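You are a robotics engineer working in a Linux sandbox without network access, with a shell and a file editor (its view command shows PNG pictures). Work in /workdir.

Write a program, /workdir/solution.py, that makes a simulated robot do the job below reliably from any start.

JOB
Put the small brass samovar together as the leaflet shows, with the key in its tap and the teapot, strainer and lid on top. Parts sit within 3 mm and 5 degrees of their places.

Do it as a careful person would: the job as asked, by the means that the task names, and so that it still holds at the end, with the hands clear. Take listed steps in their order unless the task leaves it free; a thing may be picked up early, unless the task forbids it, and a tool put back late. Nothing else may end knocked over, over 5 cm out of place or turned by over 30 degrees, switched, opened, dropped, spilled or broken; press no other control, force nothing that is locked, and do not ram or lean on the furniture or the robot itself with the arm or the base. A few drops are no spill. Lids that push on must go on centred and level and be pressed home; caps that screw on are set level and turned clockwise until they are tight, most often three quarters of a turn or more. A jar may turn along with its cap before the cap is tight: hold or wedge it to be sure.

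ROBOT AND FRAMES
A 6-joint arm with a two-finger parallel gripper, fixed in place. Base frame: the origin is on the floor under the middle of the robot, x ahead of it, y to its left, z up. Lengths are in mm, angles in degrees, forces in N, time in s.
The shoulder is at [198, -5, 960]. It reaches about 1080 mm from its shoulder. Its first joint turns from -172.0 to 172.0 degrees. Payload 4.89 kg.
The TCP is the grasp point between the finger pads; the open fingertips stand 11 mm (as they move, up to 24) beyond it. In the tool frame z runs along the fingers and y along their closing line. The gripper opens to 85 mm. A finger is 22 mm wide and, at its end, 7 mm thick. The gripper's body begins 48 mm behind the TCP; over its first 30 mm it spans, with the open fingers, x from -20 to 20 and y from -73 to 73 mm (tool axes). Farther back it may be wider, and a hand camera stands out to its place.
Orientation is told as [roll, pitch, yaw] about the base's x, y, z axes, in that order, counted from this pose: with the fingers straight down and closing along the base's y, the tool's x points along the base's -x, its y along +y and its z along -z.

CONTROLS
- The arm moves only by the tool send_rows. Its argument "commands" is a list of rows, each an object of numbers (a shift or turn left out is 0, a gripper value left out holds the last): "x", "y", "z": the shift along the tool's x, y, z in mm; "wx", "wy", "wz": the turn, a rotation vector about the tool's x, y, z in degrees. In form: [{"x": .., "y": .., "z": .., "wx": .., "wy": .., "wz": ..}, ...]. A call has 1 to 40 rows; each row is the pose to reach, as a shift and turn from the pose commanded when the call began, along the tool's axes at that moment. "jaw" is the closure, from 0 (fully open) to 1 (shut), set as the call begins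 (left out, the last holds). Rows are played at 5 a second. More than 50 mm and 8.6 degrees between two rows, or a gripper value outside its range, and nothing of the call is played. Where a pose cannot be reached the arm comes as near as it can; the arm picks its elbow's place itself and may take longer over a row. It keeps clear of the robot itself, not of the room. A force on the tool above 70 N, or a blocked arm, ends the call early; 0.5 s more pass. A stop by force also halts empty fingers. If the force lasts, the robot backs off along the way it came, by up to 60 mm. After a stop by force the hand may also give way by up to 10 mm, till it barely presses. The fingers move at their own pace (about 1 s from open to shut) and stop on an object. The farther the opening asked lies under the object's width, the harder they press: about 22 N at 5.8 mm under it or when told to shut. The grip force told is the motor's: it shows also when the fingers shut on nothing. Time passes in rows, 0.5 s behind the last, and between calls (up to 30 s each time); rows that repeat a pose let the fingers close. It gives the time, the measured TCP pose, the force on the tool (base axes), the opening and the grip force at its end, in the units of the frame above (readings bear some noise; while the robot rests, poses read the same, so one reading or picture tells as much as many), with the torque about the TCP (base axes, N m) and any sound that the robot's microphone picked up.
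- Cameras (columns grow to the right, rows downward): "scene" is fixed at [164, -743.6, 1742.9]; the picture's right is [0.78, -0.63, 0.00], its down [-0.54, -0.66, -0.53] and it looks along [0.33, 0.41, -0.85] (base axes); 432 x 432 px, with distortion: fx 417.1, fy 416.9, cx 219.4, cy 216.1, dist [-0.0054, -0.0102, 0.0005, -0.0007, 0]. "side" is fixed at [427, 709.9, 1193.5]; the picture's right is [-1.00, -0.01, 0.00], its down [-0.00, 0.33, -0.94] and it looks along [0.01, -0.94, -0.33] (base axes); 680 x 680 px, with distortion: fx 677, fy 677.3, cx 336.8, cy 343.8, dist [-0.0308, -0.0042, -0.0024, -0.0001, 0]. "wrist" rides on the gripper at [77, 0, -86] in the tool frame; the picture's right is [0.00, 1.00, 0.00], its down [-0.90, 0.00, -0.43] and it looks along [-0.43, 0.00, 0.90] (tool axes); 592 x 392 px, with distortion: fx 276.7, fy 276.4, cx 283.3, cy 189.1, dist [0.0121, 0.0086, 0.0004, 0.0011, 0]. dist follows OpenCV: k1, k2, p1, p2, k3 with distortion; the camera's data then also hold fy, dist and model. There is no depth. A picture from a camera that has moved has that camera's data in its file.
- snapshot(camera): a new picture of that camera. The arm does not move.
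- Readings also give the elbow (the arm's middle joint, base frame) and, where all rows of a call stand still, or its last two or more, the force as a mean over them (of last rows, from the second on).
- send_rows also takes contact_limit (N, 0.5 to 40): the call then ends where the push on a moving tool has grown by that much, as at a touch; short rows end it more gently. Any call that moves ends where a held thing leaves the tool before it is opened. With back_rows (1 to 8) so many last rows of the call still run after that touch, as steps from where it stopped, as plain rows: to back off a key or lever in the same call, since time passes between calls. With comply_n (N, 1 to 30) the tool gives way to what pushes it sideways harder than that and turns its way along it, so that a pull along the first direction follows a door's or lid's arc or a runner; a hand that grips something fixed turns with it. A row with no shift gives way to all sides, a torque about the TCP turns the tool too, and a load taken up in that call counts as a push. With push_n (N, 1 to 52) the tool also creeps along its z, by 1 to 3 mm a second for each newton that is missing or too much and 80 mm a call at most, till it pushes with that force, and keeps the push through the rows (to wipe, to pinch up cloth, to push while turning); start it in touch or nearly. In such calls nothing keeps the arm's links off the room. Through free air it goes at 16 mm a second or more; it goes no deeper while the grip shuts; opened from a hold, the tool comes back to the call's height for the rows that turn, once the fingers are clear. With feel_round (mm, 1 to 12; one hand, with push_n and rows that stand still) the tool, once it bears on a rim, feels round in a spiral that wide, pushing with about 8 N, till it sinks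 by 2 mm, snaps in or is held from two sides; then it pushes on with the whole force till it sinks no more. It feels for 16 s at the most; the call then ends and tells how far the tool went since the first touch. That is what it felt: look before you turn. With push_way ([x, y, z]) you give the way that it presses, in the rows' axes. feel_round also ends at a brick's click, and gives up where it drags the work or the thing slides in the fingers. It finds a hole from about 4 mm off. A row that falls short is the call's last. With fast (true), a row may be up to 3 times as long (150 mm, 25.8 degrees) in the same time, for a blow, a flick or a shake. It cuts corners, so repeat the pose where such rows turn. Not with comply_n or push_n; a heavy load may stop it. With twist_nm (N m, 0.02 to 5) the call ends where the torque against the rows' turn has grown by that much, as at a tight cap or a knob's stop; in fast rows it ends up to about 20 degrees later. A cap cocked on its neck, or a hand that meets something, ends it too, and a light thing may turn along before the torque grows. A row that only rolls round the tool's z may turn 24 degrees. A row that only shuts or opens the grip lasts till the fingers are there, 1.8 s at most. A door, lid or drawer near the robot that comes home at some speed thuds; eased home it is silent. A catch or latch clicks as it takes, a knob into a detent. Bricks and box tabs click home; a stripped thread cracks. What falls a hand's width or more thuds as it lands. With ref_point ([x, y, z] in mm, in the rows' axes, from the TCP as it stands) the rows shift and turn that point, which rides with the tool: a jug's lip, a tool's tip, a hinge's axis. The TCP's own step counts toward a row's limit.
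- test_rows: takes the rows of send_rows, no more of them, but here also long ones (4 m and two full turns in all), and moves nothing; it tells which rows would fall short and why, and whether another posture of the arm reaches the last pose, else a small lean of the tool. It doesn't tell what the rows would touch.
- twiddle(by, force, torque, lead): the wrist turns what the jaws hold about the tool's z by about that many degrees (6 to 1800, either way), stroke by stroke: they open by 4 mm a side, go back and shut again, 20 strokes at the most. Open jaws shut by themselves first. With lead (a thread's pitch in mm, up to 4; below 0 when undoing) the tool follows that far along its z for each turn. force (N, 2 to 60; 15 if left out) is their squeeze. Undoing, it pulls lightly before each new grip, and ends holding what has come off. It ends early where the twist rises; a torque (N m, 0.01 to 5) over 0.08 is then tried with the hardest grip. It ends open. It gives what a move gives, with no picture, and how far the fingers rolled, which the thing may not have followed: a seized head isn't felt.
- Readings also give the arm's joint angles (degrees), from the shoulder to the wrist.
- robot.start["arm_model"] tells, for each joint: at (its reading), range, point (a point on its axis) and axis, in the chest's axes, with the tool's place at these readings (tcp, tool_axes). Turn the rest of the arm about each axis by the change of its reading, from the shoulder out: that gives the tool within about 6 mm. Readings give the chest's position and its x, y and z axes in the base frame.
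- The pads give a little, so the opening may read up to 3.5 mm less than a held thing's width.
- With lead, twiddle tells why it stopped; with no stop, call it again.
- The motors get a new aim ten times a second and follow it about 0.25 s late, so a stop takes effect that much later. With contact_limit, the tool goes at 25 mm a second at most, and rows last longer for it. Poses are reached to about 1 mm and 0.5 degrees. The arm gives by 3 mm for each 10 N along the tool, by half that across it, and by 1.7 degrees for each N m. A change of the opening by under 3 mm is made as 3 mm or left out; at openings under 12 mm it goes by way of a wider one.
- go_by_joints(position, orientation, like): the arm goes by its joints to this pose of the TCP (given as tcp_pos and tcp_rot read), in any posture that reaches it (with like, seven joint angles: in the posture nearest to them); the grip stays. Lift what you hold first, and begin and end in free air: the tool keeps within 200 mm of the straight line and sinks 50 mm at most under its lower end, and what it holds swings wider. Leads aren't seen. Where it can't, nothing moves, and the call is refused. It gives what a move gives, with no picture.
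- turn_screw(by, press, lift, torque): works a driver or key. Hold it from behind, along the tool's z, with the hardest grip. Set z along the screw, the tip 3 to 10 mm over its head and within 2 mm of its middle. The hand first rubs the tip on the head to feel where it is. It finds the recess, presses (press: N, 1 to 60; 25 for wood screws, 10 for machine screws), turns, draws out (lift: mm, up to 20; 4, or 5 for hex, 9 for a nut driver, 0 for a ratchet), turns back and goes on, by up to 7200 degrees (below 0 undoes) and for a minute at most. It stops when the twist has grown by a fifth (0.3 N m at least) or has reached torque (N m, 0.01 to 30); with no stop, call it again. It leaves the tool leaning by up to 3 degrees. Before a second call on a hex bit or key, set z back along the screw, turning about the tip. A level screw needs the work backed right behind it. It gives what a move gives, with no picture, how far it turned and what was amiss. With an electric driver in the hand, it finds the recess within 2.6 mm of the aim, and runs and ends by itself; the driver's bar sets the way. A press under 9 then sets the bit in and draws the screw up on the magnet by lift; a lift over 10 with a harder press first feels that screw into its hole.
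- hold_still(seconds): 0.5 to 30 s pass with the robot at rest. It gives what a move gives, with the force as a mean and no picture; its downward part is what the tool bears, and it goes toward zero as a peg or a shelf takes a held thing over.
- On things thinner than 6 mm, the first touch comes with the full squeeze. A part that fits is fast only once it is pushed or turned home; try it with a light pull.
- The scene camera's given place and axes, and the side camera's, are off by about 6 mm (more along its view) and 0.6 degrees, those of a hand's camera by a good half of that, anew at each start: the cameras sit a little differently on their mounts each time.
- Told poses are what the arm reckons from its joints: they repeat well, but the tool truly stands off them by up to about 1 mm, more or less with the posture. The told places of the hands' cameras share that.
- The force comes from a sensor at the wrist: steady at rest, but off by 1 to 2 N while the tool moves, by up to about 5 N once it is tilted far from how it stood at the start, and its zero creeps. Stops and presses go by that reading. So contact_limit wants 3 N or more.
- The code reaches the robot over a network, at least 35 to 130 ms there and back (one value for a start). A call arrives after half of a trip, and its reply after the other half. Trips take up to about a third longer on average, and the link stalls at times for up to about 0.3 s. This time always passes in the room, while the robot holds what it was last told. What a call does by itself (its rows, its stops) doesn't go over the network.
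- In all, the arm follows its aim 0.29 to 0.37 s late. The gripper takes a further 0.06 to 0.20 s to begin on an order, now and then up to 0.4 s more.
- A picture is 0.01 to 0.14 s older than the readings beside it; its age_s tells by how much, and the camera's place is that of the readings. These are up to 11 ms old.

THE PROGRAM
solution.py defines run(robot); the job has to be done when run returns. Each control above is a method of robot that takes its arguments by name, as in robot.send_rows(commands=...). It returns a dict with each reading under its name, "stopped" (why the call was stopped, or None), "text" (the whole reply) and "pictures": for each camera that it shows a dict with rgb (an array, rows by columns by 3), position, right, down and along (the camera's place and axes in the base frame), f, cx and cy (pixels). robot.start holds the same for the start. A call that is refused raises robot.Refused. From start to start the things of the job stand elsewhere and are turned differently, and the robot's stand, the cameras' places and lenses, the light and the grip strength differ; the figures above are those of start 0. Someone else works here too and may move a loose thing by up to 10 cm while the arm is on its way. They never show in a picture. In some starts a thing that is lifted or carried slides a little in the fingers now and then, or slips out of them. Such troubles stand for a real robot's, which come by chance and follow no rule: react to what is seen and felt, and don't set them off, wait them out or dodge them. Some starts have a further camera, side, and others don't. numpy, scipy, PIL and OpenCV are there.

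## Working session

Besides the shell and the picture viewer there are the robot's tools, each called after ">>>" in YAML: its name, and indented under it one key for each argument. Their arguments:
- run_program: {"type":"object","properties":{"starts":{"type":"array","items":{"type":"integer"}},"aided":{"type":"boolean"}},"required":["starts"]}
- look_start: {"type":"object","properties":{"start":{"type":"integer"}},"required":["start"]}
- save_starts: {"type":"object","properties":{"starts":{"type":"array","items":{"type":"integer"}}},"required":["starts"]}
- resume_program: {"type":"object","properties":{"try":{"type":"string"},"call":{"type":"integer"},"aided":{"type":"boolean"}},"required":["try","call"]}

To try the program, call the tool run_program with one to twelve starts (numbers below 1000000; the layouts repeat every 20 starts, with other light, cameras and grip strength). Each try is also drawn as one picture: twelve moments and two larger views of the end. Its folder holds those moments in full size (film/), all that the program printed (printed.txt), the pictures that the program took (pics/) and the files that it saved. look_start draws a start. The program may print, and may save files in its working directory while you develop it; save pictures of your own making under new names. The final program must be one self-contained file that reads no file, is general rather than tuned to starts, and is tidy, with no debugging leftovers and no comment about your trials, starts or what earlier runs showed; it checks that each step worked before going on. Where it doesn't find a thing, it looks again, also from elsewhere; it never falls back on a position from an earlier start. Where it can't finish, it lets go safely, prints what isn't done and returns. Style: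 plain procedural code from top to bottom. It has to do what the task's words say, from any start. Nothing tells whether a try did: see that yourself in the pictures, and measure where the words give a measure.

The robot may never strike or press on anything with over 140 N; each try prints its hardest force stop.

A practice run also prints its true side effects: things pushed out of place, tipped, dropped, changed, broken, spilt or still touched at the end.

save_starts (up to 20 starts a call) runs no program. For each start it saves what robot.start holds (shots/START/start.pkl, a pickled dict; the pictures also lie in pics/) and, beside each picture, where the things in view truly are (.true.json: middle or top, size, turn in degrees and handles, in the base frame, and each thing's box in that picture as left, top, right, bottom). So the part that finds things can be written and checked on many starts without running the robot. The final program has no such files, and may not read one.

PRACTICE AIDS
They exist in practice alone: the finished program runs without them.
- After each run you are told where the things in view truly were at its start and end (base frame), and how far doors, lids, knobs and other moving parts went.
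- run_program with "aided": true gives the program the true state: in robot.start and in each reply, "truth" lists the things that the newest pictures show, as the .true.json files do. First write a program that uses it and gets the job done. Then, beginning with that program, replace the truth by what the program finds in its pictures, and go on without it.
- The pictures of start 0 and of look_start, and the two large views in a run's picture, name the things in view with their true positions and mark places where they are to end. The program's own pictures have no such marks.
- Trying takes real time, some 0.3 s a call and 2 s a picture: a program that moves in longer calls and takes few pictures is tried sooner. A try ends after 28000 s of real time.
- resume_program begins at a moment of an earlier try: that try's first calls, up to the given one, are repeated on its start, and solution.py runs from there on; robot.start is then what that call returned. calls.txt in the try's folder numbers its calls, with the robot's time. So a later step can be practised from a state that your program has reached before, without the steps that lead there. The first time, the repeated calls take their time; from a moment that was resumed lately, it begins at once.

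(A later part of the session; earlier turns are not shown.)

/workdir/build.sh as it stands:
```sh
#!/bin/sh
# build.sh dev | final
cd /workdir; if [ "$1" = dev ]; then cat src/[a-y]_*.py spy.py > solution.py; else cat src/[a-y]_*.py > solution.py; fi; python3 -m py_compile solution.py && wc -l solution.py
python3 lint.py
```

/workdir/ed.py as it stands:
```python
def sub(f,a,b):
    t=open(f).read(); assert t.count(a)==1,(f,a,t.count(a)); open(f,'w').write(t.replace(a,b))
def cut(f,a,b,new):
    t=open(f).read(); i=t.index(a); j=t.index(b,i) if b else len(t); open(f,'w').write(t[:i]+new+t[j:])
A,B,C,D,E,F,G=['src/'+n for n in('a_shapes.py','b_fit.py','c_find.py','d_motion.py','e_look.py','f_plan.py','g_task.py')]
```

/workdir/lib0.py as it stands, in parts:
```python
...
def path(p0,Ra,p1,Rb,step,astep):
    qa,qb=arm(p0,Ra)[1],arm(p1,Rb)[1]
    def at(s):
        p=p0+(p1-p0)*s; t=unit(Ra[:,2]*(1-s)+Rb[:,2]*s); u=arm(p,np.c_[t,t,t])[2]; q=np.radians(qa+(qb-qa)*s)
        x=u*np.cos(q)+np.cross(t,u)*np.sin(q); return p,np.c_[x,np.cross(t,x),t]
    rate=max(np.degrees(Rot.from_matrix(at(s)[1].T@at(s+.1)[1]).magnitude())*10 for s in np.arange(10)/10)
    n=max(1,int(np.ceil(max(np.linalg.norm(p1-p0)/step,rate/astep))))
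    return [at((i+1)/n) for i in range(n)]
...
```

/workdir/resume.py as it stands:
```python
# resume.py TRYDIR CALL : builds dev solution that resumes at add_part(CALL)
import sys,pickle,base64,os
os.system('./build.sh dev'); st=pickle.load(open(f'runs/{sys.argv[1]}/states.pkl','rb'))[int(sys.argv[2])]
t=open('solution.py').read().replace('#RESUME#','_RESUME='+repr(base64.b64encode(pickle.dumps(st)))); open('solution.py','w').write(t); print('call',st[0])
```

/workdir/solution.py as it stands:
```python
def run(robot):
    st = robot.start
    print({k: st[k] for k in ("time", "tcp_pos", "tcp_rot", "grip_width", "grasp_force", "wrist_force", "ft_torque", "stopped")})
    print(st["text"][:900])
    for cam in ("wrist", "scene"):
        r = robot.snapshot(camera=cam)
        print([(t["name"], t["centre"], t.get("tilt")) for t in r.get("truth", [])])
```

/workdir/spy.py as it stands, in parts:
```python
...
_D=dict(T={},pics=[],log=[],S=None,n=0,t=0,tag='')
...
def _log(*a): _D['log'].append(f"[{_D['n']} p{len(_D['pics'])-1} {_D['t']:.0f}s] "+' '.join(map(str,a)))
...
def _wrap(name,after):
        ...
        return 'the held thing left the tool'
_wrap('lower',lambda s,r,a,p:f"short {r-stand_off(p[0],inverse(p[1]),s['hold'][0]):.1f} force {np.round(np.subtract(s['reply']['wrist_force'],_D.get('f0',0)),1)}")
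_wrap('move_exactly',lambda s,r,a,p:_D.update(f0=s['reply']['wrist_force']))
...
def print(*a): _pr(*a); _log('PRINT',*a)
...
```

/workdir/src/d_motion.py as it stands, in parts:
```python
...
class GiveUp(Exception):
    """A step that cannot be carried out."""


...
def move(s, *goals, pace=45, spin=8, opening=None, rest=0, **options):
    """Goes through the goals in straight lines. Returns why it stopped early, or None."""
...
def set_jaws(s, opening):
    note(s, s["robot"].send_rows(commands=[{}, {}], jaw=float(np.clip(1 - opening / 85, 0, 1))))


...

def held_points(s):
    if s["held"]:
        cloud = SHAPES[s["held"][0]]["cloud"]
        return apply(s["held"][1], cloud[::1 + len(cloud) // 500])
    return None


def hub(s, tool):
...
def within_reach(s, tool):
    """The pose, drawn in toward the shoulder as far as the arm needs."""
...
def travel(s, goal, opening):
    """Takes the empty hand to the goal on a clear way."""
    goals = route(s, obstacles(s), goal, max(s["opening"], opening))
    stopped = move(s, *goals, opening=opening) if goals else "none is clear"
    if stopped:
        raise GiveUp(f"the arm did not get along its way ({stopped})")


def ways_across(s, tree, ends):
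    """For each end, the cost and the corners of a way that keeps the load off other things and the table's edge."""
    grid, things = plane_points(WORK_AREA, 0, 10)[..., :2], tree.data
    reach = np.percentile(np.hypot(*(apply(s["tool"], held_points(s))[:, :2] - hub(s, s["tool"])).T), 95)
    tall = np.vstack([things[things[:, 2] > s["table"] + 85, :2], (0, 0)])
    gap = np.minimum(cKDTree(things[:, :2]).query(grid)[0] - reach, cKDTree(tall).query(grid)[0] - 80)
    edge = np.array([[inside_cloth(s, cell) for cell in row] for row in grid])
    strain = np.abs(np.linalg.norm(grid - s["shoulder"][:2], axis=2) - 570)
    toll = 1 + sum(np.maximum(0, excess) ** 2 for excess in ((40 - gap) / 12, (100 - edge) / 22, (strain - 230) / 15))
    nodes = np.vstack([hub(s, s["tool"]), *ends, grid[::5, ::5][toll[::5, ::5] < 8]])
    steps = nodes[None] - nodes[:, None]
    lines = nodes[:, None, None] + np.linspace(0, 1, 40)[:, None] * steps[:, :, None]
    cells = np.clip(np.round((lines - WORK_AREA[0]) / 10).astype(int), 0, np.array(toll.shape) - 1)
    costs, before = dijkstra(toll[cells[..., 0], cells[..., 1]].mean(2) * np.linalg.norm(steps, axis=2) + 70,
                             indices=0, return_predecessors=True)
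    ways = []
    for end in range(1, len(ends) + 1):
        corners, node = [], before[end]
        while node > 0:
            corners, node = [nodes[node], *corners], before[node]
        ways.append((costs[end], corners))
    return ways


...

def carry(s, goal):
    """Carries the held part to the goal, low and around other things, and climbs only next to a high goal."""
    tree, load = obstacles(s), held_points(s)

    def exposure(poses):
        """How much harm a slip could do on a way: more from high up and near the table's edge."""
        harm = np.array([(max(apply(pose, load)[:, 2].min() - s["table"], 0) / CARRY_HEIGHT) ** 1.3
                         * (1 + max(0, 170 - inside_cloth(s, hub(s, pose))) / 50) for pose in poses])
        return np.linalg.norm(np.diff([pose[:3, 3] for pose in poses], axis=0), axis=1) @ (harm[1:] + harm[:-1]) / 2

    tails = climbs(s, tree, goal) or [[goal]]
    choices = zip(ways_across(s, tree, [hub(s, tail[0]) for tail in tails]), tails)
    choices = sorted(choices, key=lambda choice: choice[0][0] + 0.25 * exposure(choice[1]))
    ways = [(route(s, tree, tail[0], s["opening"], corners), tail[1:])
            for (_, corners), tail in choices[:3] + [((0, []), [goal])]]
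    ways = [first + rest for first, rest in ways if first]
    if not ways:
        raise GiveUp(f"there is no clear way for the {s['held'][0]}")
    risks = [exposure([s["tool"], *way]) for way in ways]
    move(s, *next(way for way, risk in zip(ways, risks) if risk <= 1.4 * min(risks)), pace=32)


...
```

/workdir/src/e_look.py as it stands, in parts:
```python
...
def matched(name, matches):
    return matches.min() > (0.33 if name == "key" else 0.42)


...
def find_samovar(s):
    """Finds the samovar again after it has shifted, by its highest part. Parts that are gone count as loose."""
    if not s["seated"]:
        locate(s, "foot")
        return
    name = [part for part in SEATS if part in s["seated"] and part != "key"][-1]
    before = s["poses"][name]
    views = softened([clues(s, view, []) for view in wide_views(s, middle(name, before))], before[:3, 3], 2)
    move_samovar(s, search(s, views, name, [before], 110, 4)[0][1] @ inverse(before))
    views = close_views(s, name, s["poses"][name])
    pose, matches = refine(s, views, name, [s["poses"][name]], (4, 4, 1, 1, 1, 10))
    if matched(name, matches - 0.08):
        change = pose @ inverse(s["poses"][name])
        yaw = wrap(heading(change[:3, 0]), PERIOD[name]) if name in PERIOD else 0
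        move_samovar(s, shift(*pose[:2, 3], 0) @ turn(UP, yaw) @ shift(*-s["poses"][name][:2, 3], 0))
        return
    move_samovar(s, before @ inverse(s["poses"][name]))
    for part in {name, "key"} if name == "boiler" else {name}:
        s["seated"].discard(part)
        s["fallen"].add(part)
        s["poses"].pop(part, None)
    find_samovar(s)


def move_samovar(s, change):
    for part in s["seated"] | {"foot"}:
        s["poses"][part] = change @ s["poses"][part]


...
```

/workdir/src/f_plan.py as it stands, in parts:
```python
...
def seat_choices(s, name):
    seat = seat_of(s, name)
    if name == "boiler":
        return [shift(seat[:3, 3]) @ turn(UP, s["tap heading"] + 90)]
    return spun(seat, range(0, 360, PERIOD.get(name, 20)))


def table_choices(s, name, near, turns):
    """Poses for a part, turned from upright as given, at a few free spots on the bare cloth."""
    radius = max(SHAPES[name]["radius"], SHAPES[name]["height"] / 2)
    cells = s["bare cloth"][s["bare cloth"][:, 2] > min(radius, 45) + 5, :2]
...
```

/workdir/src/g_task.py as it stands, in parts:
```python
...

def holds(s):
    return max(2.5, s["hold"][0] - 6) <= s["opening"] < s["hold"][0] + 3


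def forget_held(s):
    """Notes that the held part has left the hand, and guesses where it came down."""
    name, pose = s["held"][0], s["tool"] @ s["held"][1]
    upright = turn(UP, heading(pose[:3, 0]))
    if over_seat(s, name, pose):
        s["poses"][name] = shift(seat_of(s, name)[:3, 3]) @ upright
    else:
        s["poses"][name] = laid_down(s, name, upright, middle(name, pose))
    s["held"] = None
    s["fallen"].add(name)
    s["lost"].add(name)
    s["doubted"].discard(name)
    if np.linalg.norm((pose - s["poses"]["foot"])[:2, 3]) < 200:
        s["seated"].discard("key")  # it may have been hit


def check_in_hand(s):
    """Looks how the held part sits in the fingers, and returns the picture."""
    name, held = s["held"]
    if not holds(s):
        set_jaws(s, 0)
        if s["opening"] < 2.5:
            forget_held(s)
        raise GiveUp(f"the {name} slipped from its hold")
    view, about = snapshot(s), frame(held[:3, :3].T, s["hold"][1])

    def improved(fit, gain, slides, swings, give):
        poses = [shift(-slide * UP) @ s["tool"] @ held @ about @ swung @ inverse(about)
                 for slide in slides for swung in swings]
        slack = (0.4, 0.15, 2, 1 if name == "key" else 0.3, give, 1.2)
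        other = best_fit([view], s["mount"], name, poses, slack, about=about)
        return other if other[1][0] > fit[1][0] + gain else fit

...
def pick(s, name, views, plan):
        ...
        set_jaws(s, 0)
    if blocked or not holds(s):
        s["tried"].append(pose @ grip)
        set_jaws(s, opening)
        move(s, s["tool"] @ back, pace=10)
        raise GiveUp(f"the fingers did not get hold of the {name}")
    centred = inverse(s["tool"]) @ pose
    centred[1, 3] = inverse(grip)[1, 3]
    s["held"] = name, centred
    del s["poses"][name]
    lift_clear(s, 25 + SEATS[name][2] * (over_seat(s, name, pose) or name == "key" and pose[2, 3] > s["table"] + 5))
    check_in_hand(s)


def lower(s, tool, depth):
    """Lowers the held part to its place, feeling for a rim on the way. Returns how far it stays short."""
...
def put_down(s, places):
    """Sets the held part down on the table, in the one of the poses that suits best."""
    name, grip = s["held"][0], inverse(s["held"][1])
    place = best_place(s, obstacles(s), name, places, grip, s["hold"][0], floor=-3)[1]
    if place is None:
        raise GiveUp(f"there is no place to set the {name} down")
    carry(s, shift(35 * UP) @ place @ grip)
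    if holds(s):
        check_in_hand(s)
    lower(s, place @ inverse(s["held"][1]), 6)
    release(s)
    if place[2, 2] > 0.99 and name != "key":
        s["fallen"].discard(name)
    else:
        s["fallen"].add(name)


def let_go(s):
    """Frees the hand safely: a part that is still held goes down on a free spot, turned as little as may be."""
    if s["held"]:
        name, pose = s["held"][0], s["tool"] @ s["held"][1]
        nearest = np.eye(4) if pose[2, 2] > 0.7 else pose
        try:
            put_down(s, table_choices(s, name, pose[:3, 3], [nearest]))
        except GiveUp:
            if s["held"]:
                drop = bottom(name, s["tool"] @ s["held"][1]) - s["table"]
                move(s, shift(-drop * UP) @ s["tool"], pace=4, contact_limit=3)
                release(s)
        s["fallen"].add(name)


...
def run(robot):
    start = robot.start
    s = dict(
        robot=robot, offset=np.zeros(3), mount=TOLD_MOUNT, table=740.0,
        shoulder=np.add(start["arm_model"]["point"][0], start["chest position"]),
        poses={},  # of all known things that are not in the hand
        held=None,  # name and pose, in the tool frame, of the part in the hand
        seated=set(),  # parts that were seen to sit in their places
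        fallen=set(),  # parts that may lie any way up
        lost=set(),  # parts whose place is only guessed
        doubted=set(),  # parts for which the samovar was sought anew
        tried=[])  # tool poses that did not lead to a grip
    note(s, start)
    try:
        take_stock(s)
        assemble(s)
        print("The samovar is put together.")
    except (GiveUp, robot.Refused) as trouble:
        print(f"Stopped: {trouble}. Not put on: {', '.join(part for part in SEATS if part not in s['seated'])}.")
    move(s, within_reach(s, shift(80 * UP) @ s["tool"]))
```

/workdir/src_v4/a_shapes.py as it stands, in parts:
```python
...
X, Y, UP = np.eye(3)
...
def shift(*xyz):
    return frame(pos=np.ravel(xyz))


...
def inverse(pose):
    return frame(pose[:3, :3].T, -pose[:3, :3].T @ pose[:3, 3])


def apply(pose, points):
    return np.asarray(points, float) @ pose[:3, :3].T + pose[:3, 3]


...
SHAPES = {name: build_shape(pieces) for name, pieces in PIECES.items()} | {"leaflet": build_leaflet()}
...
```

>>> resume_program:
  try: "028_start180"
  call: 291
  aided: true

```text
start 180: the program ran to its end; ended at 629 s after 2 calls; force stops 0; side effects: sv pot is still touched; picture: runs/029_start180/film.png
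truly, at the start (base frame, mm): samovar foot middle [617.0, -257.0, 763.0], turned 7.0 degrees; fire grate middle [409.0, -433.0, 763.0], turned 145.0 degrees; samovar boiler middle [444.0, 132.0, 819.0], turned -72.0 degrees; tap key middle [444.0, -68.0, 774.0], turned 157.0 degrees; boiler lid middle [550.0, -427.0, 768.0], turned -80.0 degrees; teapot crown middle [572.0, -100.0, 767.0], turned 168.0 degrees; small rose teapot middle [468.0, -654.0, 781.0], turned 97.0 degrees; tea strainer middle [556.0, -640.0, 767.0], turned -91.0 degrees; small rose teapot lid middle [646.0, -700.0, 761.0], turned -42.0 degrees; blue felt board middle [534.0, 16.0, 755.0], turned -98.0 degrees
truly, at the end (base frame, mm): samovar foot middle [617.0, -257.0, 763.0], turned 7.0 degrees; fire grate middle [618.0, -258.0, 793.0], turned 121.0 degrees; samovar boiler middle [574.0, -155.0, 804.0], turned -157.0 degrees; tap key middle [534.0, -172.0, 765.0], turned 13.0 degrees; boiler lid middle [588.0, -109.0, 828.0], turned -157.0 degrees; teapot crown middle [564.0, -30.0, 767.0], turned -120.0 degrees; small rose teapot middle [654.0, -252.0, 987.0], turned -100.0 degrees; tea strainer middle [556.0, -640.0, 767.0], turned -91.0 degrees; small rose teapot lid middle [646.0, -700.0, 761.0], turned -42.0 degrees; samovar leaflet middle [841.0, -263.0, 873.0], turned -98.0 degrees; blue felt board middle [534.0, 16.0, 755.0], turned -98.0 degrees; grey felt board middle [543.0, -555.0, 744.0], turned -91.0 degrees
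{'time': 628.9, 'tcp_pos': [647.4, -256.6, 1019.9], 'tcp_rot': [-0.3, -0.1, 54.3], 'grip_width': 66.4, 'grasp_force': 29.2, 'wrist_force': [-0.3, 0.2, -1.1], 'ft_torque': [-0.05, -0.03, 0.0], 'stopped': None}
time: 628.9
tcp_pos: [647.4, -256.6, 1019.9]
tcp_rot: [-0.3, -0.1, 54.3]
wrist_force: [-0.3, 0.2, -1.1]
ft_torque: [-0.05, -0.03, 0.0]
grip_width: 66.4
grasp_force: 29.2
joint angles: [-35.7, 20.1, 0.0, 84.4, 104.7, 89.9, -90.0]
elbow: [182.9, -79.1, 1359.0]
joints allow a turn about the tool's z of: [260.0, -80.0]
chest position: [0.0, -0.1, 959.9]
chest axes: [[1.0, 0.0001, 0.0], [-0.0001, 1.0, 0.0], [0.0, 0.0, 1.0]]
[('samovar foot', [617.0, -257.0, 763.0], 0), ('fire grate', [618.0, -258.0, 793.0], 0), ('samovar boiler', [570.0, -151.0, 803.0], 83), ('tap key', [533.0, -171.0, 763.0], 91), ('boiler lid', [583.0, -104.0, 825.0], 82), ('teapot crown', [564.0, -30.0, 767.0], 180), ('small rose teapot', [654.0, -252.0, 987.0], 20), ('tea strainer', [556.0, -640.0, 767.0], 0), ('small rose teapot lid', [646.0, -700.0, 761.0], 25), ('samovar leaflet', [841.0, -263.0, 873.0], 0), ('blue felt board', [534.0, 16.0, 755.0], 0), ('grey felt board', [543.0, -555.0, 744.0], 0)]
[('samovar foot', [617.0, -257.0, 763.0], 0), ('fire grate', [618.0, -258.0, 793.0], 0), ('samovar boiler', [572.0, -154.0, 803.0], 80), ('tap key', [534.0, -171.0, 764.0], 88), ('boiler lid', [586.0, -107.0, 827.0], 80), ('teapot crown', [564.0, -30.0, 767.0], 180), ('small rose teapot', [654.0, -252.0, 987.0], 20), ('tea strainer', [556.0, -640.0, 767.0], 0), ('small rose teapot lid', [646.0, -700.0, 761.0], 25), ('samovar leaflet', [841.0, -263.0, 873.0], 0), ('blue felt board', [534.0, 16.0, 755.0], 0), ('grey felt board', [543.0, -555.0, 744.0], 0)]
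```

```bash
cd /workdir && grep -l "did not get along" runs/0[12]*/log.txt | while read f; do echo "$f: $(grep -c 'did not get along' $f) $(grep -m1 'did not get along' $f | cut -c1-150) || $(tail -1 $f | cut -c1-80)"; done; grep -h "STOP" runs/02[5-8]*/log.txt | sed 's/.*STOP //; s/row [0-9]*//; s/\[.*//' | sort | uniq -c | sort -rn | head
```

```text
runs/027_start180/log.txt: 1 [299 p91 700s] PRINT Trying again: the arm did not get along its way (none is clear). || [592 p164 1513s] PRINT Stopped: the teapot lid could not be put on. Not put on: 
runs/028_start180/log.txt: 12 [363 p111 761s] PRINT Trying again: the arm did not get along its way (stopped in row 5: the force on the tool passed its limit at 70 N (the readings  || [452 p149 1010s] PRINT Stopped: the grate could not be put on. Not put on: grate
    149 stopped in : the force on the tool changed   
     31 stopped in : the force on the tool changed  
     22 None  
     13 stopped in : the held thing left the tool;   
      9 stopped in : the held thing left the tool;  
      6 stopped in : the force on the tool passed i  
```

```bash
cd /workdir && cp -r src src_v5 && cat > /tmp/e3.py <<'EOF'
import sys; sys.path.insert(0,'/workdir')
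from ed import *
sub(D,'''    """A step that cannot be carried out."""
''','''    """A step that cannot be carried out, but may be begun afresh."""


class Halt(Exception):
    """A trouble after which it is not safe to go on."""
''')
cut(D,'def held_points(s):','\n\n\ndef hub','''def held_points(s):
    """The room that the held part takes, in the tool frame, with how far it may have sagged."""
    if not s["held"]:
        return None
    cloud = SHAPES[s["held"][0]]["cloud"]
    points = apply(s["held"][1], cloud[::1 + len(cloud) // 500])
    return np.vstack([points, points - s["sag"] * s["tool"][2, :3]]) if s["sag"] else points''')
cut(D,'''    stopped = move(s, *goals, opening=opening) if goals else''','\n\n\ndef ways_across','''    if not goals:
        raise GiveUp("there is no clear way for the hand")
    stopped = move(s, *goals, opening=opening)
    if stopped:
        raise Halt(f"the arm met something on its way ({stopped})")''')
sub(D,'''def carry(s, goal):
    """Carries the held part to the goal, low and around other things, and climbs only next to a high goal."""''','''def way_for_load(s, goal):
    """Way points for the held part: low and around other things, with a climb only next to a high goal."""''')
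sub(D,'''    move(s, *next(way for way, risk in zip(ways, risks) if risk <= 1.4 * min(risks)), pace=32)''','''    return next(way for way, risk in zip(ways, risks) if risk <= 1.4 * min(risks))''')
sub(E,'''    move_samovar(s, before @ inverse(s["poses"][name]))
    for part in {name, "key"} if name == "boiler" else {name}:
        s["seated"].discard(part)
        s["fallen"].add(part)
        s["poses"].pop(part, None)
    find_samovar(s)''','''    if name == "boiler":
        s["seated"] &= {"grate"}
        raise Halt("the boiler no longer stands on the grate")
    move_samovar(s, before @ inverse(s["poses"].pop(name) if False else s["poses"][name]))
    s["seated"].discard(name)
    s["fallen"].add(name)
    del s["poses"][name]
    find_samovar(s)'''.replace('s["poses"].pop(name) if False else ',''))
cut(G,'def check_in_hand(s):','    view, about = snapshot','''def doubt_hold(s, what):
    """Notes that the held part hangs in the fingers in an unknown way, and ends the step."""
    s["fallen"].add(s["held"][0])
    s.update(hold=(s["opening"], s["hold"][1]), sag=SAG)
    raise GiveUp(f"the {s['held'][0]} {what}")


def feel_hold(s):
    """Ends the step if the opening tells that the part has left the fingers, or was only just caught by them."""
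    if not holds(s):
        name = s["held"][0]
        set_jaws(s, 0)
        if s["opening"] >= 2.5:
            doubt_hold(s, "slipped from its hold")
        forget_held(s)
        raise GiveUp(f"the {name} slipped out of the fingers")


def carry(s, goal):
    """Carries the held part to the goal. The hold is checked before the last leg, which may pass over the samovar."""
    way = way_for_load(s, goal)
    for goals in filter(None, (way[:-1], way[-1:])):
        stopped = move(s, *goals, pace=32)
        feel_hold(s)
        if stopped:
            doubt_hold(s, "was held up on its way")


def check_in_hand(s):
    """Looks how the held part sits in the fingers, and returns the picture."""
    name, held = s["held"]
    feel_hold(s)
''')
sub(G,'''        s["fallen"].add(name)
        raise GiveUp(f"the {name} has shifted in the hand")''','''        doubt_hold(s, "has shifted in the hand")''')
sub(G,'''def holds(s):''','''SAG = 45  # how much lower a part may hang once it has left its hold


def holds(s):''')
sub(G,'''    s["held"] = name, centred
''','''    s.update(held=(name, centred), sag=0)
''')
sub(G,'''    carry(s, shift(35 * UP) @ place @ grip)
    if holds(s):
        check_in_hand(s)
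    lower(''','''    carry(s, shift((35 + s["sag"]) * UP) @ place @ grip)
    if not s["sag"]:
        check_in_hand(s)
    lower(''')
sub(G,'''        try:
            put_down(s, table_choices(s, name, pose[:3, 3], [nearest]))''','''        try:
            move(s, within_reach(s, shift(s["sag"] * UP) @ s["tool"]), pace=10, contact_limit=8)
            put_down(s, table_choices(s, name, pose[:3, 3], [nearest]))''')
sub(G,'''        held=None,  # name and pose, in the tool frame, of the part in the hand
''','''        held=None, sag=0,  # name and pose, in the tool frame, of the part in the hand; how much lower it may hang
''')
sub(G,'except (GiveUp, robot.Refused) as trouble:\n        print(f"Stopped','except (GiveUp, Halt, robot.Refused) as trouble:\n        print(f"Stopped')
EOF
python3 /tmp/e3.py && ./build.sh final && sed -n '/^def find_samovar/,/^def move_samovar/p' solution.py
```

```text
1696 solution.py
dups [] unused []
unused local let_go {None}
long []
def find_samovar(s):
    """Finds the samovar again after it has shifted, by its highest part. Parts that are gone count as loose."""
    if not s["seated"]:
        locate(s, "foot")
        return
    name = [part for part in SEATS if part in s["seated"] and part != "key"][-1]
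    before = s["poses"][name]
    views = softened([clues(s, view, []) for view in wide_views(s, middle(name, before))], before[:3, 3], 2)
    move_samovar(s, search(s, views, name, [before], 110, 4)[0][1] @ inverse(before))
    views = close_views(s, name, s["poses"][name])
    pose, matches = refine(s, views, name, [s["poses"][name]], (4, 4, 1, 1, 1, 10))
    if matched(name, matches - 0.08):
        change = pose @ inverse(s["poses"][name])
        yaw = wrap(heading(change[:3, 0]), PERIOD[name]) if name in PERIOD else 0
        move_samovar(s, shift(*pose[:2, 3], 0) @ turn(UP, yaw) @ shift(*-s["poses"][name][:2, 3], 0))
        return
    if name == "boiler":
        s["seated"] &= {"grate"}
        raise Halt("the boiler no longer stands on the grate")
    move_samovar(s, before @ inverse(s["poses"][name]))
    s["seated"].discard(name)
    s["fallen"].add(name)
    del s["poses"][name]
    find_samovar(s)


def move_samovar(s, change):
```

```bash
cd /workdir && python3 - <<'EOF'
import sys; sys.path.insert(0,'/workdir')
from ed import *
sub(E,'    if matched(name, matches - 0.08):\n        change','    if matched(name, matches - 0.08 * (name != "boiler")):\n        change')
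sub(G,'''            move(s, within_reach(s, shift(s["sag"] * UP) @ s["tool"]), pace=10, contact_limit=8)
''','''            if s["sag"]:
                move(s, within_reach(s, shift(s["sag"] * UP) @ s["tool"]), pace=10, contact_limit=8)
''')
EOF
python3 resume.py 028_start180 277
```

```text
1802 solution.py
dups [] unused []
unused local let_go {None}
long []
call 277
```

>>> resume_program:
  try: "028_start180"
  call: 277
  aided: true

```text
start 180: the program ran to its end; ended at 875 s after 136 calls; force stops 0; side effects: none; picture: runs/030_start180/film.png
truly, at the start (base frame, mm): samovar foot middle [617.0, -257.0, 763.0], turned 7.0 degrees; fire grate middle [409.0, -433.0, 763.0], turned 145.0 degrees; samovar boiler middle [444.0, 132.0, 819.0], turned -72.0 degrees; tap key middle [444.0, -68.0, 774.0], turned 157.0 degrees; boiler lid middle [550.0, -427.0, 768.0], turned -80.0 degrees; teapot crown middle [572.0, -100.0, 767.0], turned 168.0 degrees; small rose teapot middle [468.0, -654.0, 781.0], turned 97.0 degrees; tea strainer middle [556.0, -640.0, 767.0], turned -91.0 degrees; small rose teapot lid middle [646.0, -700.0, 761.0], turned -42.0 degrees; blue felt board middle [534.0, 16.0, 755.0], turned -98.0 degrees
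truly, at the end (base frame, mm): samovar foot middle [617.0, -257.0, 763.0], turned 7.0 degrees; fire grate middle [617.0, -257.0, 793.0], turned 124.0 degrees; samovar boiler middle [592.0, -247.0, 872.0], turned -111.0 degrees; tap key middle [542.0, -228.0, 852.0], turned 69.0 degrees; boiler lid middle [616.0, -257.0, 919.0], turned -111.0 degrees; teapot crown middle [617.0, -257.0, 945.0], turned 127.0 degrees; small rose teapot middle [618.0, -255.0, 986.0], turned -111.0 degrees; tea strainer middle [617.0, -257.0, 1002.0], turned -62.0 degrees; small rose teapot lid middle [618.0, -257.0, 1029.0], turned -12.0 degrees; samovar leaflet middle [841.0, -263.0, 873.0], turned -98.0 degrees
Trying again: the teapot slipped out of the fingers.
Trying again: the teapot lid slipped out of the fingers.
The samovar is put together.
```

```bash
cd /workdir && grep -v "remeasure ok\|STOP stopped.*changed" runs/030_start180/log.txt | cut -c1-190 | head -50
```

```text
[278 p0 594s] round teapot
[282 p2 601s] locate teapot [0.74 0.76] err[-0.1 -0.2 -0.2] tilt 0.2/0 dyaw -0.1
[282 p2 601s] plan_move lean 0 pick 0 direct True cost 24 w 79 depth 18.0 open 85
[291 p4 618s] check_in_hand w 79.6 [0.59] change [ 0.2  0.  -0.3 -0.2 -0.2 -0. ] err[ 0.4 -0.5  0. ] tilt 0.3/0 dyaw -0.2
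[291 p4 618s] way teapot (467,-652,34) (470,-550,34) (547,-431,34) (547,-431,253)
[292 p4 626s]    STOP stopped in row 26: the held thing left the tool;  [0.1, 0.4, 0.5]
[293 p4 627s] forget_held tool [ 546. -430.  869.]
[293 p4 627s] PRINT Trying again: the teapot slipped out of the fingers.
[293 p4 627s] round key
[297 p6 635s] locate key [0.48 0.57] seat [1.  0.7 0.6 0.1] err[-0.4 -0.7 -1.1] tilt 0.6/0 dyaw 0.2
[297 p6 635s] round teapot
[305 p10 668s] locate teapot [0.74 0.73] err[-0.3 -0.6 -0.5] tilt 0.2/0 dyaw -0.0
[305 p10 668s] plan_move lean 0 pick 0 direct True cost 18 w 79 depth 18.0 open 85
[313 p12 688s] check_in_hand w 75.6 [0.65] change [ 0.2 -0.  -0.1 -0.1 -0.1 -0.2] err[-0.  -0.7 -0.1] tilt 0.3/0 dyaw 0.0
[316 p13 694s] check_in_hand w 75.6 [0.59] change [0.2 0.  2.3 0.1 0.1 0.1] err[-0.2 -0.7  1. ] tilt 0.4/1 dyaw 0.3
[318 p14 698s] check_in_hand w 75.6 [0.54] change [-0.1 -0.   0.3  0.2  0.1 -0.2] err[ 0.2 -0.3  1. ] tilt 0.4/1 dyaw 0.4
[325 p14 710s] lower short 1.1 force [0.7 0.  1.8]
[327 p14 714s] round teapot
[331 p16 719s] locate teapot [0.75 0.7 ] seat [0.3 0.1 0.2 0.6] err[-0.1 -0.6 -0.5] tilt 0.2/0 dyaw -0.4
[331 p16 719s] round strainer
[335 p18 727s] locate strainer [0.88 0.89] err[-0.  -0.8 -0.3] tilt 0.5/0 dyaw 0.0
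[335 p18 727s] plan_move lean 0 pick 1 direct True cost 22 w 49 depth 12.0 open 63
[344 p20 744s] check_in_hand w 48.8 [0.66] change [ 0.1 -0.1 -0.4 -0.1 -0.3 -0. ] err[ 0.1 -0.7  0.1] tilt 0.4/0 dyaw -0.0
[344 p20 744s] way strainer (556,-641,34) (617,-438,34) (617,-438,308)
[347 p21 753s] check_in_hand w 48.8 [0.7] change [ 0.  -0.   0.1 -0.  -0.1 -0. ] err[-0.4 -0.6  0.1] tilt 0.2/0 dyaw -0.0
[349 p22 755s] check_in_hand w 48.8 [0.72] change [ 0.  -0.  -0.  -0.1 -0.  -0. ] err[-0.  -0.7 -0.2] tilt 0.3/0 dyaw -0.0
[358 p22 770s] lower short -1.6 force [0.1 0.4 0.8]
[360 p22 773s] round strainer
[364 p24 778s] locate strainer [0.77 0.7 ] seat [1.3 0.  0.3 0. ] err[ 0.1 -0.5 -0.5] tilt 0.3/0 dyaw 0.0
[364 p24 778s] round teapot lid
[368 p26 786s] locate teapot lid [0.86 0.84] err[-0.1 -0.3 -0.5] tilt 24.6/25 dyaw 0.0
[368 p26 786s] plan_move lean 25 pick 7 direct True cost 48 w 14 depth 6.5 open 28
[375 p28 796s] check_in_hand w 14.0 [0.93] change [ 0.  -0.  -0.3 -0.  -0.1  0.2] err[ 0.2 -0.8 -0.3] tilt 24.6/25 dyaw -0.0
[375 p28 796s] way teapot lid (644,-705,25) (644,-705,34) (566,-602,35) (611,-454,34) (611,-454,310)
[376 p28 801s]    STOP stopped in row 6: the held thing left the tool;   [-0.8, 0.3, 0.2]
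[377 p28 802s] forget_held tool [ 567. -605.  821.]
[377 p28 802s] PRINT Trying again: the teapot lid slipped out of the fingers.
[377 p28 802s] round teapot lid
[385 p32 826s] locate teapot lid [0.88 0.86] err[-0.  -0.7  0.2] tilt 0.2/0 dyaw -0.0
[385 p32 826s] plan_move lean 0 pick 0 direct True cost 5 w 14 depth 9.0 open 28
[394 p34 841s] check_in_hand w 13.6 [0.86] change [-0.3 -0.  -0.2  0.  -0.  -0. ] err[ 0.2 -0.7 -0. ] tilt 0.4/0 dyaw -0.0
[394 p34 841s] way teapot lid (606,-645,34) (570,-599,34) (616,-428,34) (616,-428,310)
[397 p35 851s] check_in_hand w 13.6 [0.75] change [-0.1 -0.   0.1  0.  -0.  -0. ] err[ 0.2 -0.8 -0.2] tilt 0.3/0 dyaw 0.0
[399 p36 853s] check_in_hand w 13.6 [0.74] change [-0.  -0.   0.1  0.   0.   0. ] err[ 0.5 -0.6 -0.5] tilt 0.2/0 dyaw 0.0
[406 p36 864s] lower short 0.2 force [ 0.   0.5 -0.5]
[408 p36 868s] round teapot lid
[412 p38 873s] locate teapot lid [0.71 0.67] seat [1.  0.2 0.  0. ] err[-0.5 -0.5 -0.3] tilt 0.0/0 dyaw 0.0
[412 p38 873s] PRINT The samovar is put together.
```

```bash
cd /workdir && python3 - <<'EOF'
t=open('spy.py').read()
if '#FAKE#' not in t:
    t=t.replace("_wrap('lower',","""_FAKE=None
#FAKE#
if _FAKE:
    _mvf=move; _lc=lift_clear
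    def lift_clear(s,h):
        if s['held'][0]=='teapot' and 'neck' not in _D:
            _D['neck']=1; set_jaws(s,85); _mvf(s,shift(33*UP)@s['tool'],pace=8); set_jaws(s,0); _log('FORCED neck grip',s['opening'])
        return _lc(s,h)
    def move(s,*goals,**k):
        r=_mvf(s,*goals,**k)
        if k.get('pace')==32 and s['held'] and s['held'][0] in _FAKE and _D['tag'].startswith('put_on'):
            _FAKE.remove(s['held'][0]); s['hold']=(s['hold'][0]+10,s['hold'][1]); _log('FORCED doubt',s['held'][0])
        return r
_wrap('lower',""",1)
    open('spy.py','w').write(t)
EOF
./build.sh dev && python3 - <<'EOF'
t=open('/workdir/solution.py').read().replace('#FAKE#',"_FAKE=['grate','boiler','key','boiler lid','crown','teapot','strainer','teapot lid']"); open('/workdir/solution.py','w').write(t)
EOF
```

```text
1815 solution.py
dups [] unused []
unused local let_go {None}
long []
```

>>> run_program:
  starts: [183,187]
  aided: true

```text
start 183: the program ran to its end; ended at 1050 s after 516 calls; force stops 0; side effects: none; picture: runs/031_start183/film.png
truly, at the start (base frame, mm): samovar foot middle [576.0, -309.0, 763.0], turned -21.0 degrees; fire grate middle [407.0, -489.0, 764.0], turned 125.0 degrees; samovar boiler middle [580.0, 72.0, 819.0], turned -174.0 degrees; tap key middle [440.0, -4.0, 774.0], turned 108.0 degrees; boiler lid middle [564.0, -457.0, 766.0], turned -92.0 degrees; teapot crown middle [405.0, 100.0, 765.0], turned -130.0 degrees; small rose teapot middle [440.0, -695.0, 781.0], turned 139.0 degrees; tea strainer middle [565.0, -685.0, 767.0], turned -90.0 degrees; small rose teapot lid middle [617.0, -596.0, 765.0], turned -106.0 degrees; blue felt board middle [552.0, 18.0, 755.0], turned -91.0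 degrees
truly, at the end (base frame, mm): samovar foot middle [576.0, -309.0, 763.0], turned -21.0 degrees; fire grate middle [575.0, -310.0, 793.0], turned 107.0 degrees; samovar boiler middle [558.0, -289.0, 872.0], turned -141.0 degrees; tap key middle [525.0, -249.0, 852.0], turned 40.0 degrees; boiler lid middle [575.0, -309.0, 919.0], turned 40.0 degrees; teapot crown middle [575.0, -309.0, 945.0], turned -43.0 degrees; small rose teapot middle [577.0, -307.0, 986.0], turned -141.0 degrees; tea strainer middle [576.0, -309.0, 1002.0], turned -84.0 degrees; small rose teapot lid middle [576.0, -309.0, 1029.0], turned -86.0 degrees; samovar leaflet middle [844.0, -234.0, 873.0], turned -96.0 degrees
Trying again: the grate slipped from its hold.
Trying again: the boiler has shifted in the hand.
Trying again: the boiler slipped from its hold.
Trying again: the key slipped from its hold.
Trying again: the boiler lid slipped from its hold.
Trying again: the crown slipped from its hold.
Trying again: the teapot slipped from its hold.
Trying again: the teapot slipped from its hold.
Trying again: the strainer slipped from its hold.
Trying again: the teapot lid slipped from its hold.
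The samovar is put together.

start 187: the program ran to its end; ended at 999 s after 492 calls; force stops 0; side effects: none; picture: runs/031_start187/film.png
truly, at the start (base frame, mm): samovar foot middle [622.0, -228.0, 763.0], turned -59.0 degrees; fire grate middle [433.0, -406.0, 763.0], turned 165.0 degrees; samovar boiler middle [595.0, 54.0, 819.0], turned -79.0 degrees; tap key middle [457.0, -38.0, 774.0], turned -168.0 degrees; boiler lid middle [616.0, -412.0, 767.0], turned 126.0 degrees; teapot crown middle [416.0, 34.0, 764.0], turned -152.0 degrees; small rose teapot middle [434.0, -664.0, 781.0], turned -92.0 degrees; tea strainer middle [533.0, -599.0, 767.0], turned 34.0 degrees; small rose teapot lid middle [633.0, -669.0, 765.0], turned 88.0 degrees
truly, at the end (base frame, mm): samovar foot middle [622.0, -228.0, 763.0], turned -59.0 degrees; fire grate middle [622.0, -228.0, 793.0], turned -131.0 degrees; samovar boiler middle [597.0, -219.0, 872.0], turned -110.0 degrees; tap key middle [547.0, -201.0, 852.0], turned -110.0 degrees; boiler lid middle [622.0, -228.0, 919.0], turned 70.0 degrees; teapot crown middle [622.0, -228.0, 945.0], turned 121.0 degrees; small rose teapot middle [623.0, -226.0, 986.0], turned -110.0 degrees; tea strainer middle [622.0, -228.0, 1002.0], turned 56.0 degrees; small rose teapot lid middle [622.0, -228.0, 1029.0], turned 104.0 degrees; samovar leaflet middle [878.0, -206.0, 873.0], turned -82.0 degrees
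Trying again: the grate slipped from its hold.
Trying again: the boiler slipped from its hold.
Trying again: the key slipped from its hold.
Trying again: the boiler lid slipped from its hold.
Trying again: the crown slipped from its hold.
Trying again: the teapot slipped from its hold.
Trying again: the teapot slipped from its hold.
Trying again: the strainer slipped from its hold.
Trying again: the teapot lid slipped from its hold.
The samovar is put together.
```

```bash
cd /workdir && python3 sumry.py 031 | cut -c1-170 | grep -v "PRINT\|FORCED doubt" | head -70; grep -B6 -A8 "shifted in the hand" runs/031_start183/log.txt | cut -c1-170
```

```text
== runs/031_start183 The samovar is put together.
   grate | [53 p16 130s] put_down tool [ 572. -156. 812.]
   boiler | [100 p28 212s] lower short 19.2 force [ 0.2 0.8 -2.2]
   boiler | [102 p28 216s] put_down tool [740. 156. 940.]
   boiler | [126 p32 275s] put_down tool [740. 156. 921.]
   key | [175 p44 370s] STOP stopped in row 8: the held thing left the tool; [-0.2, -0.7, 0.1]
   key | [184 p44 381s] lower short 35.1 force [ 0. -0.7 0.1]
   key | [186 p44 385s] put_down tool [ 566. -146. 865.]
   boiler lid | [237 p56 486s] lower short 3.4 force [ 0.6 -0.5 1. ]
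   boiler lid | [239 p56 490s] put_down tool [ 476. -452. 824.]
   boiler lid | [255 p61 530s] check_in_hand w 13.9 [0.67] change [ 0.2 0. -0.3 0.1 -3.8 0.3] err[0.9 0.9 1.2] tilt 3.9/4 dyaw 0.5
   crown | [294 p68 607s] put_down tool [ 684. -172. 821.]
   teapot | [340 p79 689s] FORCED neck grip 58.0
   teapot | [347 p79 705s] lower short 48.9 force [0. 0.5 1.2]
   teapot | [349 p79 709s] put_down tool [ 428. -284. 892.]
   teapot | [374 p83 770s] lower short 4.5 force [0.3 0.5 0. ]
   teapot | [376 p83 774s] put_down tool [749. 131. 841.]
   teapot | [394 p89 814s] check_in_hand w 76.0 [0.69] change [-0. -0. 2. -0. -0. -0.1] err[0.3 1. 0.8] tilt 0.4/1 dyaw 0.8
   strainer | [431 p95 893s] put_down tool [ 573. -148. 815.]
   teapot lid | [486 p107 998s] put_down tool [ 595. -148. 814.]
== runs/031_start187 The samovar is put together.
   grate | [51 p16 127s] put_down tool [ 484. -181. 814.]
   boiler | [106 p28 224s] put_down tool [660. 220. 922.]
   key | [161 p40 336s] put_down tool [479. 164. 831.]
   boiler lid | [216 p52 442s] put_down tool [ 721. -392. 822.]
   crown | [271 p64 560s] put_down tool [750. 116. 823.]
   teapot | [317 p75 645s] FORCED neck grip 56.3
   teapot | [324 p75 659s] lower short 48.8 force [0.2 0.4 0.2]
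   teapot | [326 p75 663s] put_down tool [ 427. -292. 893.]
   teapot | [350 p79 723s] put_down tool [ 436. -299. 837.]
   strainer | [406 p91 839s] put_down tool [ 525. -389. 816.]
   teapot lid | [460 p103 943s] put_down tool [ 524. -388. 815.]
[79 p22 174s] round grate
[83 p24 180s] locate grate [0.72 0.74] seat [0.2 0.3 0.3 0. ] err[0.3 1.3 0.3] tilt 0.3/0 dyaw -0.0
[83 p24 180s] remeasure ok foot [0.75 0.85] n [115, 111]
[83 p24 180s] round boiler
[87 p26 186s] locate boiler [0.68 0.67] err[ 0.2 -0.7 -0.1] tilt 0.3/0 dyaw 0.5
[87 p26 186s] plan_move lean 0 pick 0 direct True cost 2 w 35 depth 20.0 open 49
[96 p28 200s] PRINT Trying again: the boiler has shifted in the hand.
[99 p28 211s]    STOP stopped in row 18: the force on the tool changed  [0.7, 0.0, -2.0]
[100 p28 212s]    STOP stopped in row 3: the force on the tool changed   [0.5, 0.2, -1.7]
[100 p28 212s] lower short 19.2 force [ 0.2  0.8 -2.2]
[102 p28 216s] put_down tool [740. 156. 940.]
[102 p28 216s] round boiler
[106 p30 221s] locate boiler [0.65 0.7 ] err[ 0.1 -0.7 -0.1] tilt 0.4/0 dyaw 0.1
[106 p30 221s] plan_move lean 0 pick 0 direct True cost 2 w 35 depth 20.0 open 49
[115 p32 247s] check_in_hand w 35.5 [0.55] change [ 0.2 -0.  -0.7  0.1 -0.3 -0.2] err[0.5 0.1 0.7] tilt 0.4/0 dyaw 0.4
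```

```bash
cd /workdir && cp -r src src_v6 && ./build.sh final && grep -c "truth\|pickle\|open(" solution.py; md5sum solution.py; cat > judge.py <<'EOF'
# judge.py: reads "truly, at the end" lines from stdin and measures them
import sys,re,numpy as np
Z={'fire grate':30,'samovar boiler':109,'tap key':89,'boiler lid':156,'teapot crown':182,'small rose teapot':223,'tea strainer':239,'small rose teapot lid':266}
for l in sys.stdin:
    if 'middle' not in l: continue
    tag=l.split()[0]
    T={m[1].strip():(np.array(eval(m[2])),float(m[3])) for m in re.finditer(r'([a-z ]+) middle (\[[^\]]*\]), turned (-?[\d.]+)',l)}
    f=T['samovar foot'][0]; y=T['samovar boiler'][1]; c,s=np.cos(np.radians(y)),np.sin(np.radians(y)); out=[]
    for n,z in Z.items():
        o={'samovar boiler':(0,-24.5),'tap key':(0,-80),'small rose teapot':(-2,0)}.get(n,(0,0))
        e=T[n][0]-f-[c*o[0]-s*o[1],s*o[0]+c*o[1],z]; p={'tap key':180,'boiler lid':180,'small rose teapot':360}.get(n)
        out.append((np.linalg.norm(e),abs((T[n][1]-y+p/2)%p-p/2) if p else 0))
    print(tag,'worst mm %.1f deg %.0f'%tuple(np.max(out,0)),np.round([o[0] for o in out],1))
EOF
```

```text
1697 solution.py
dups [] unused []
unused local let_go {None}
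long []
0
0624678e75f471affb12c0984fb7b191  solution.py
```

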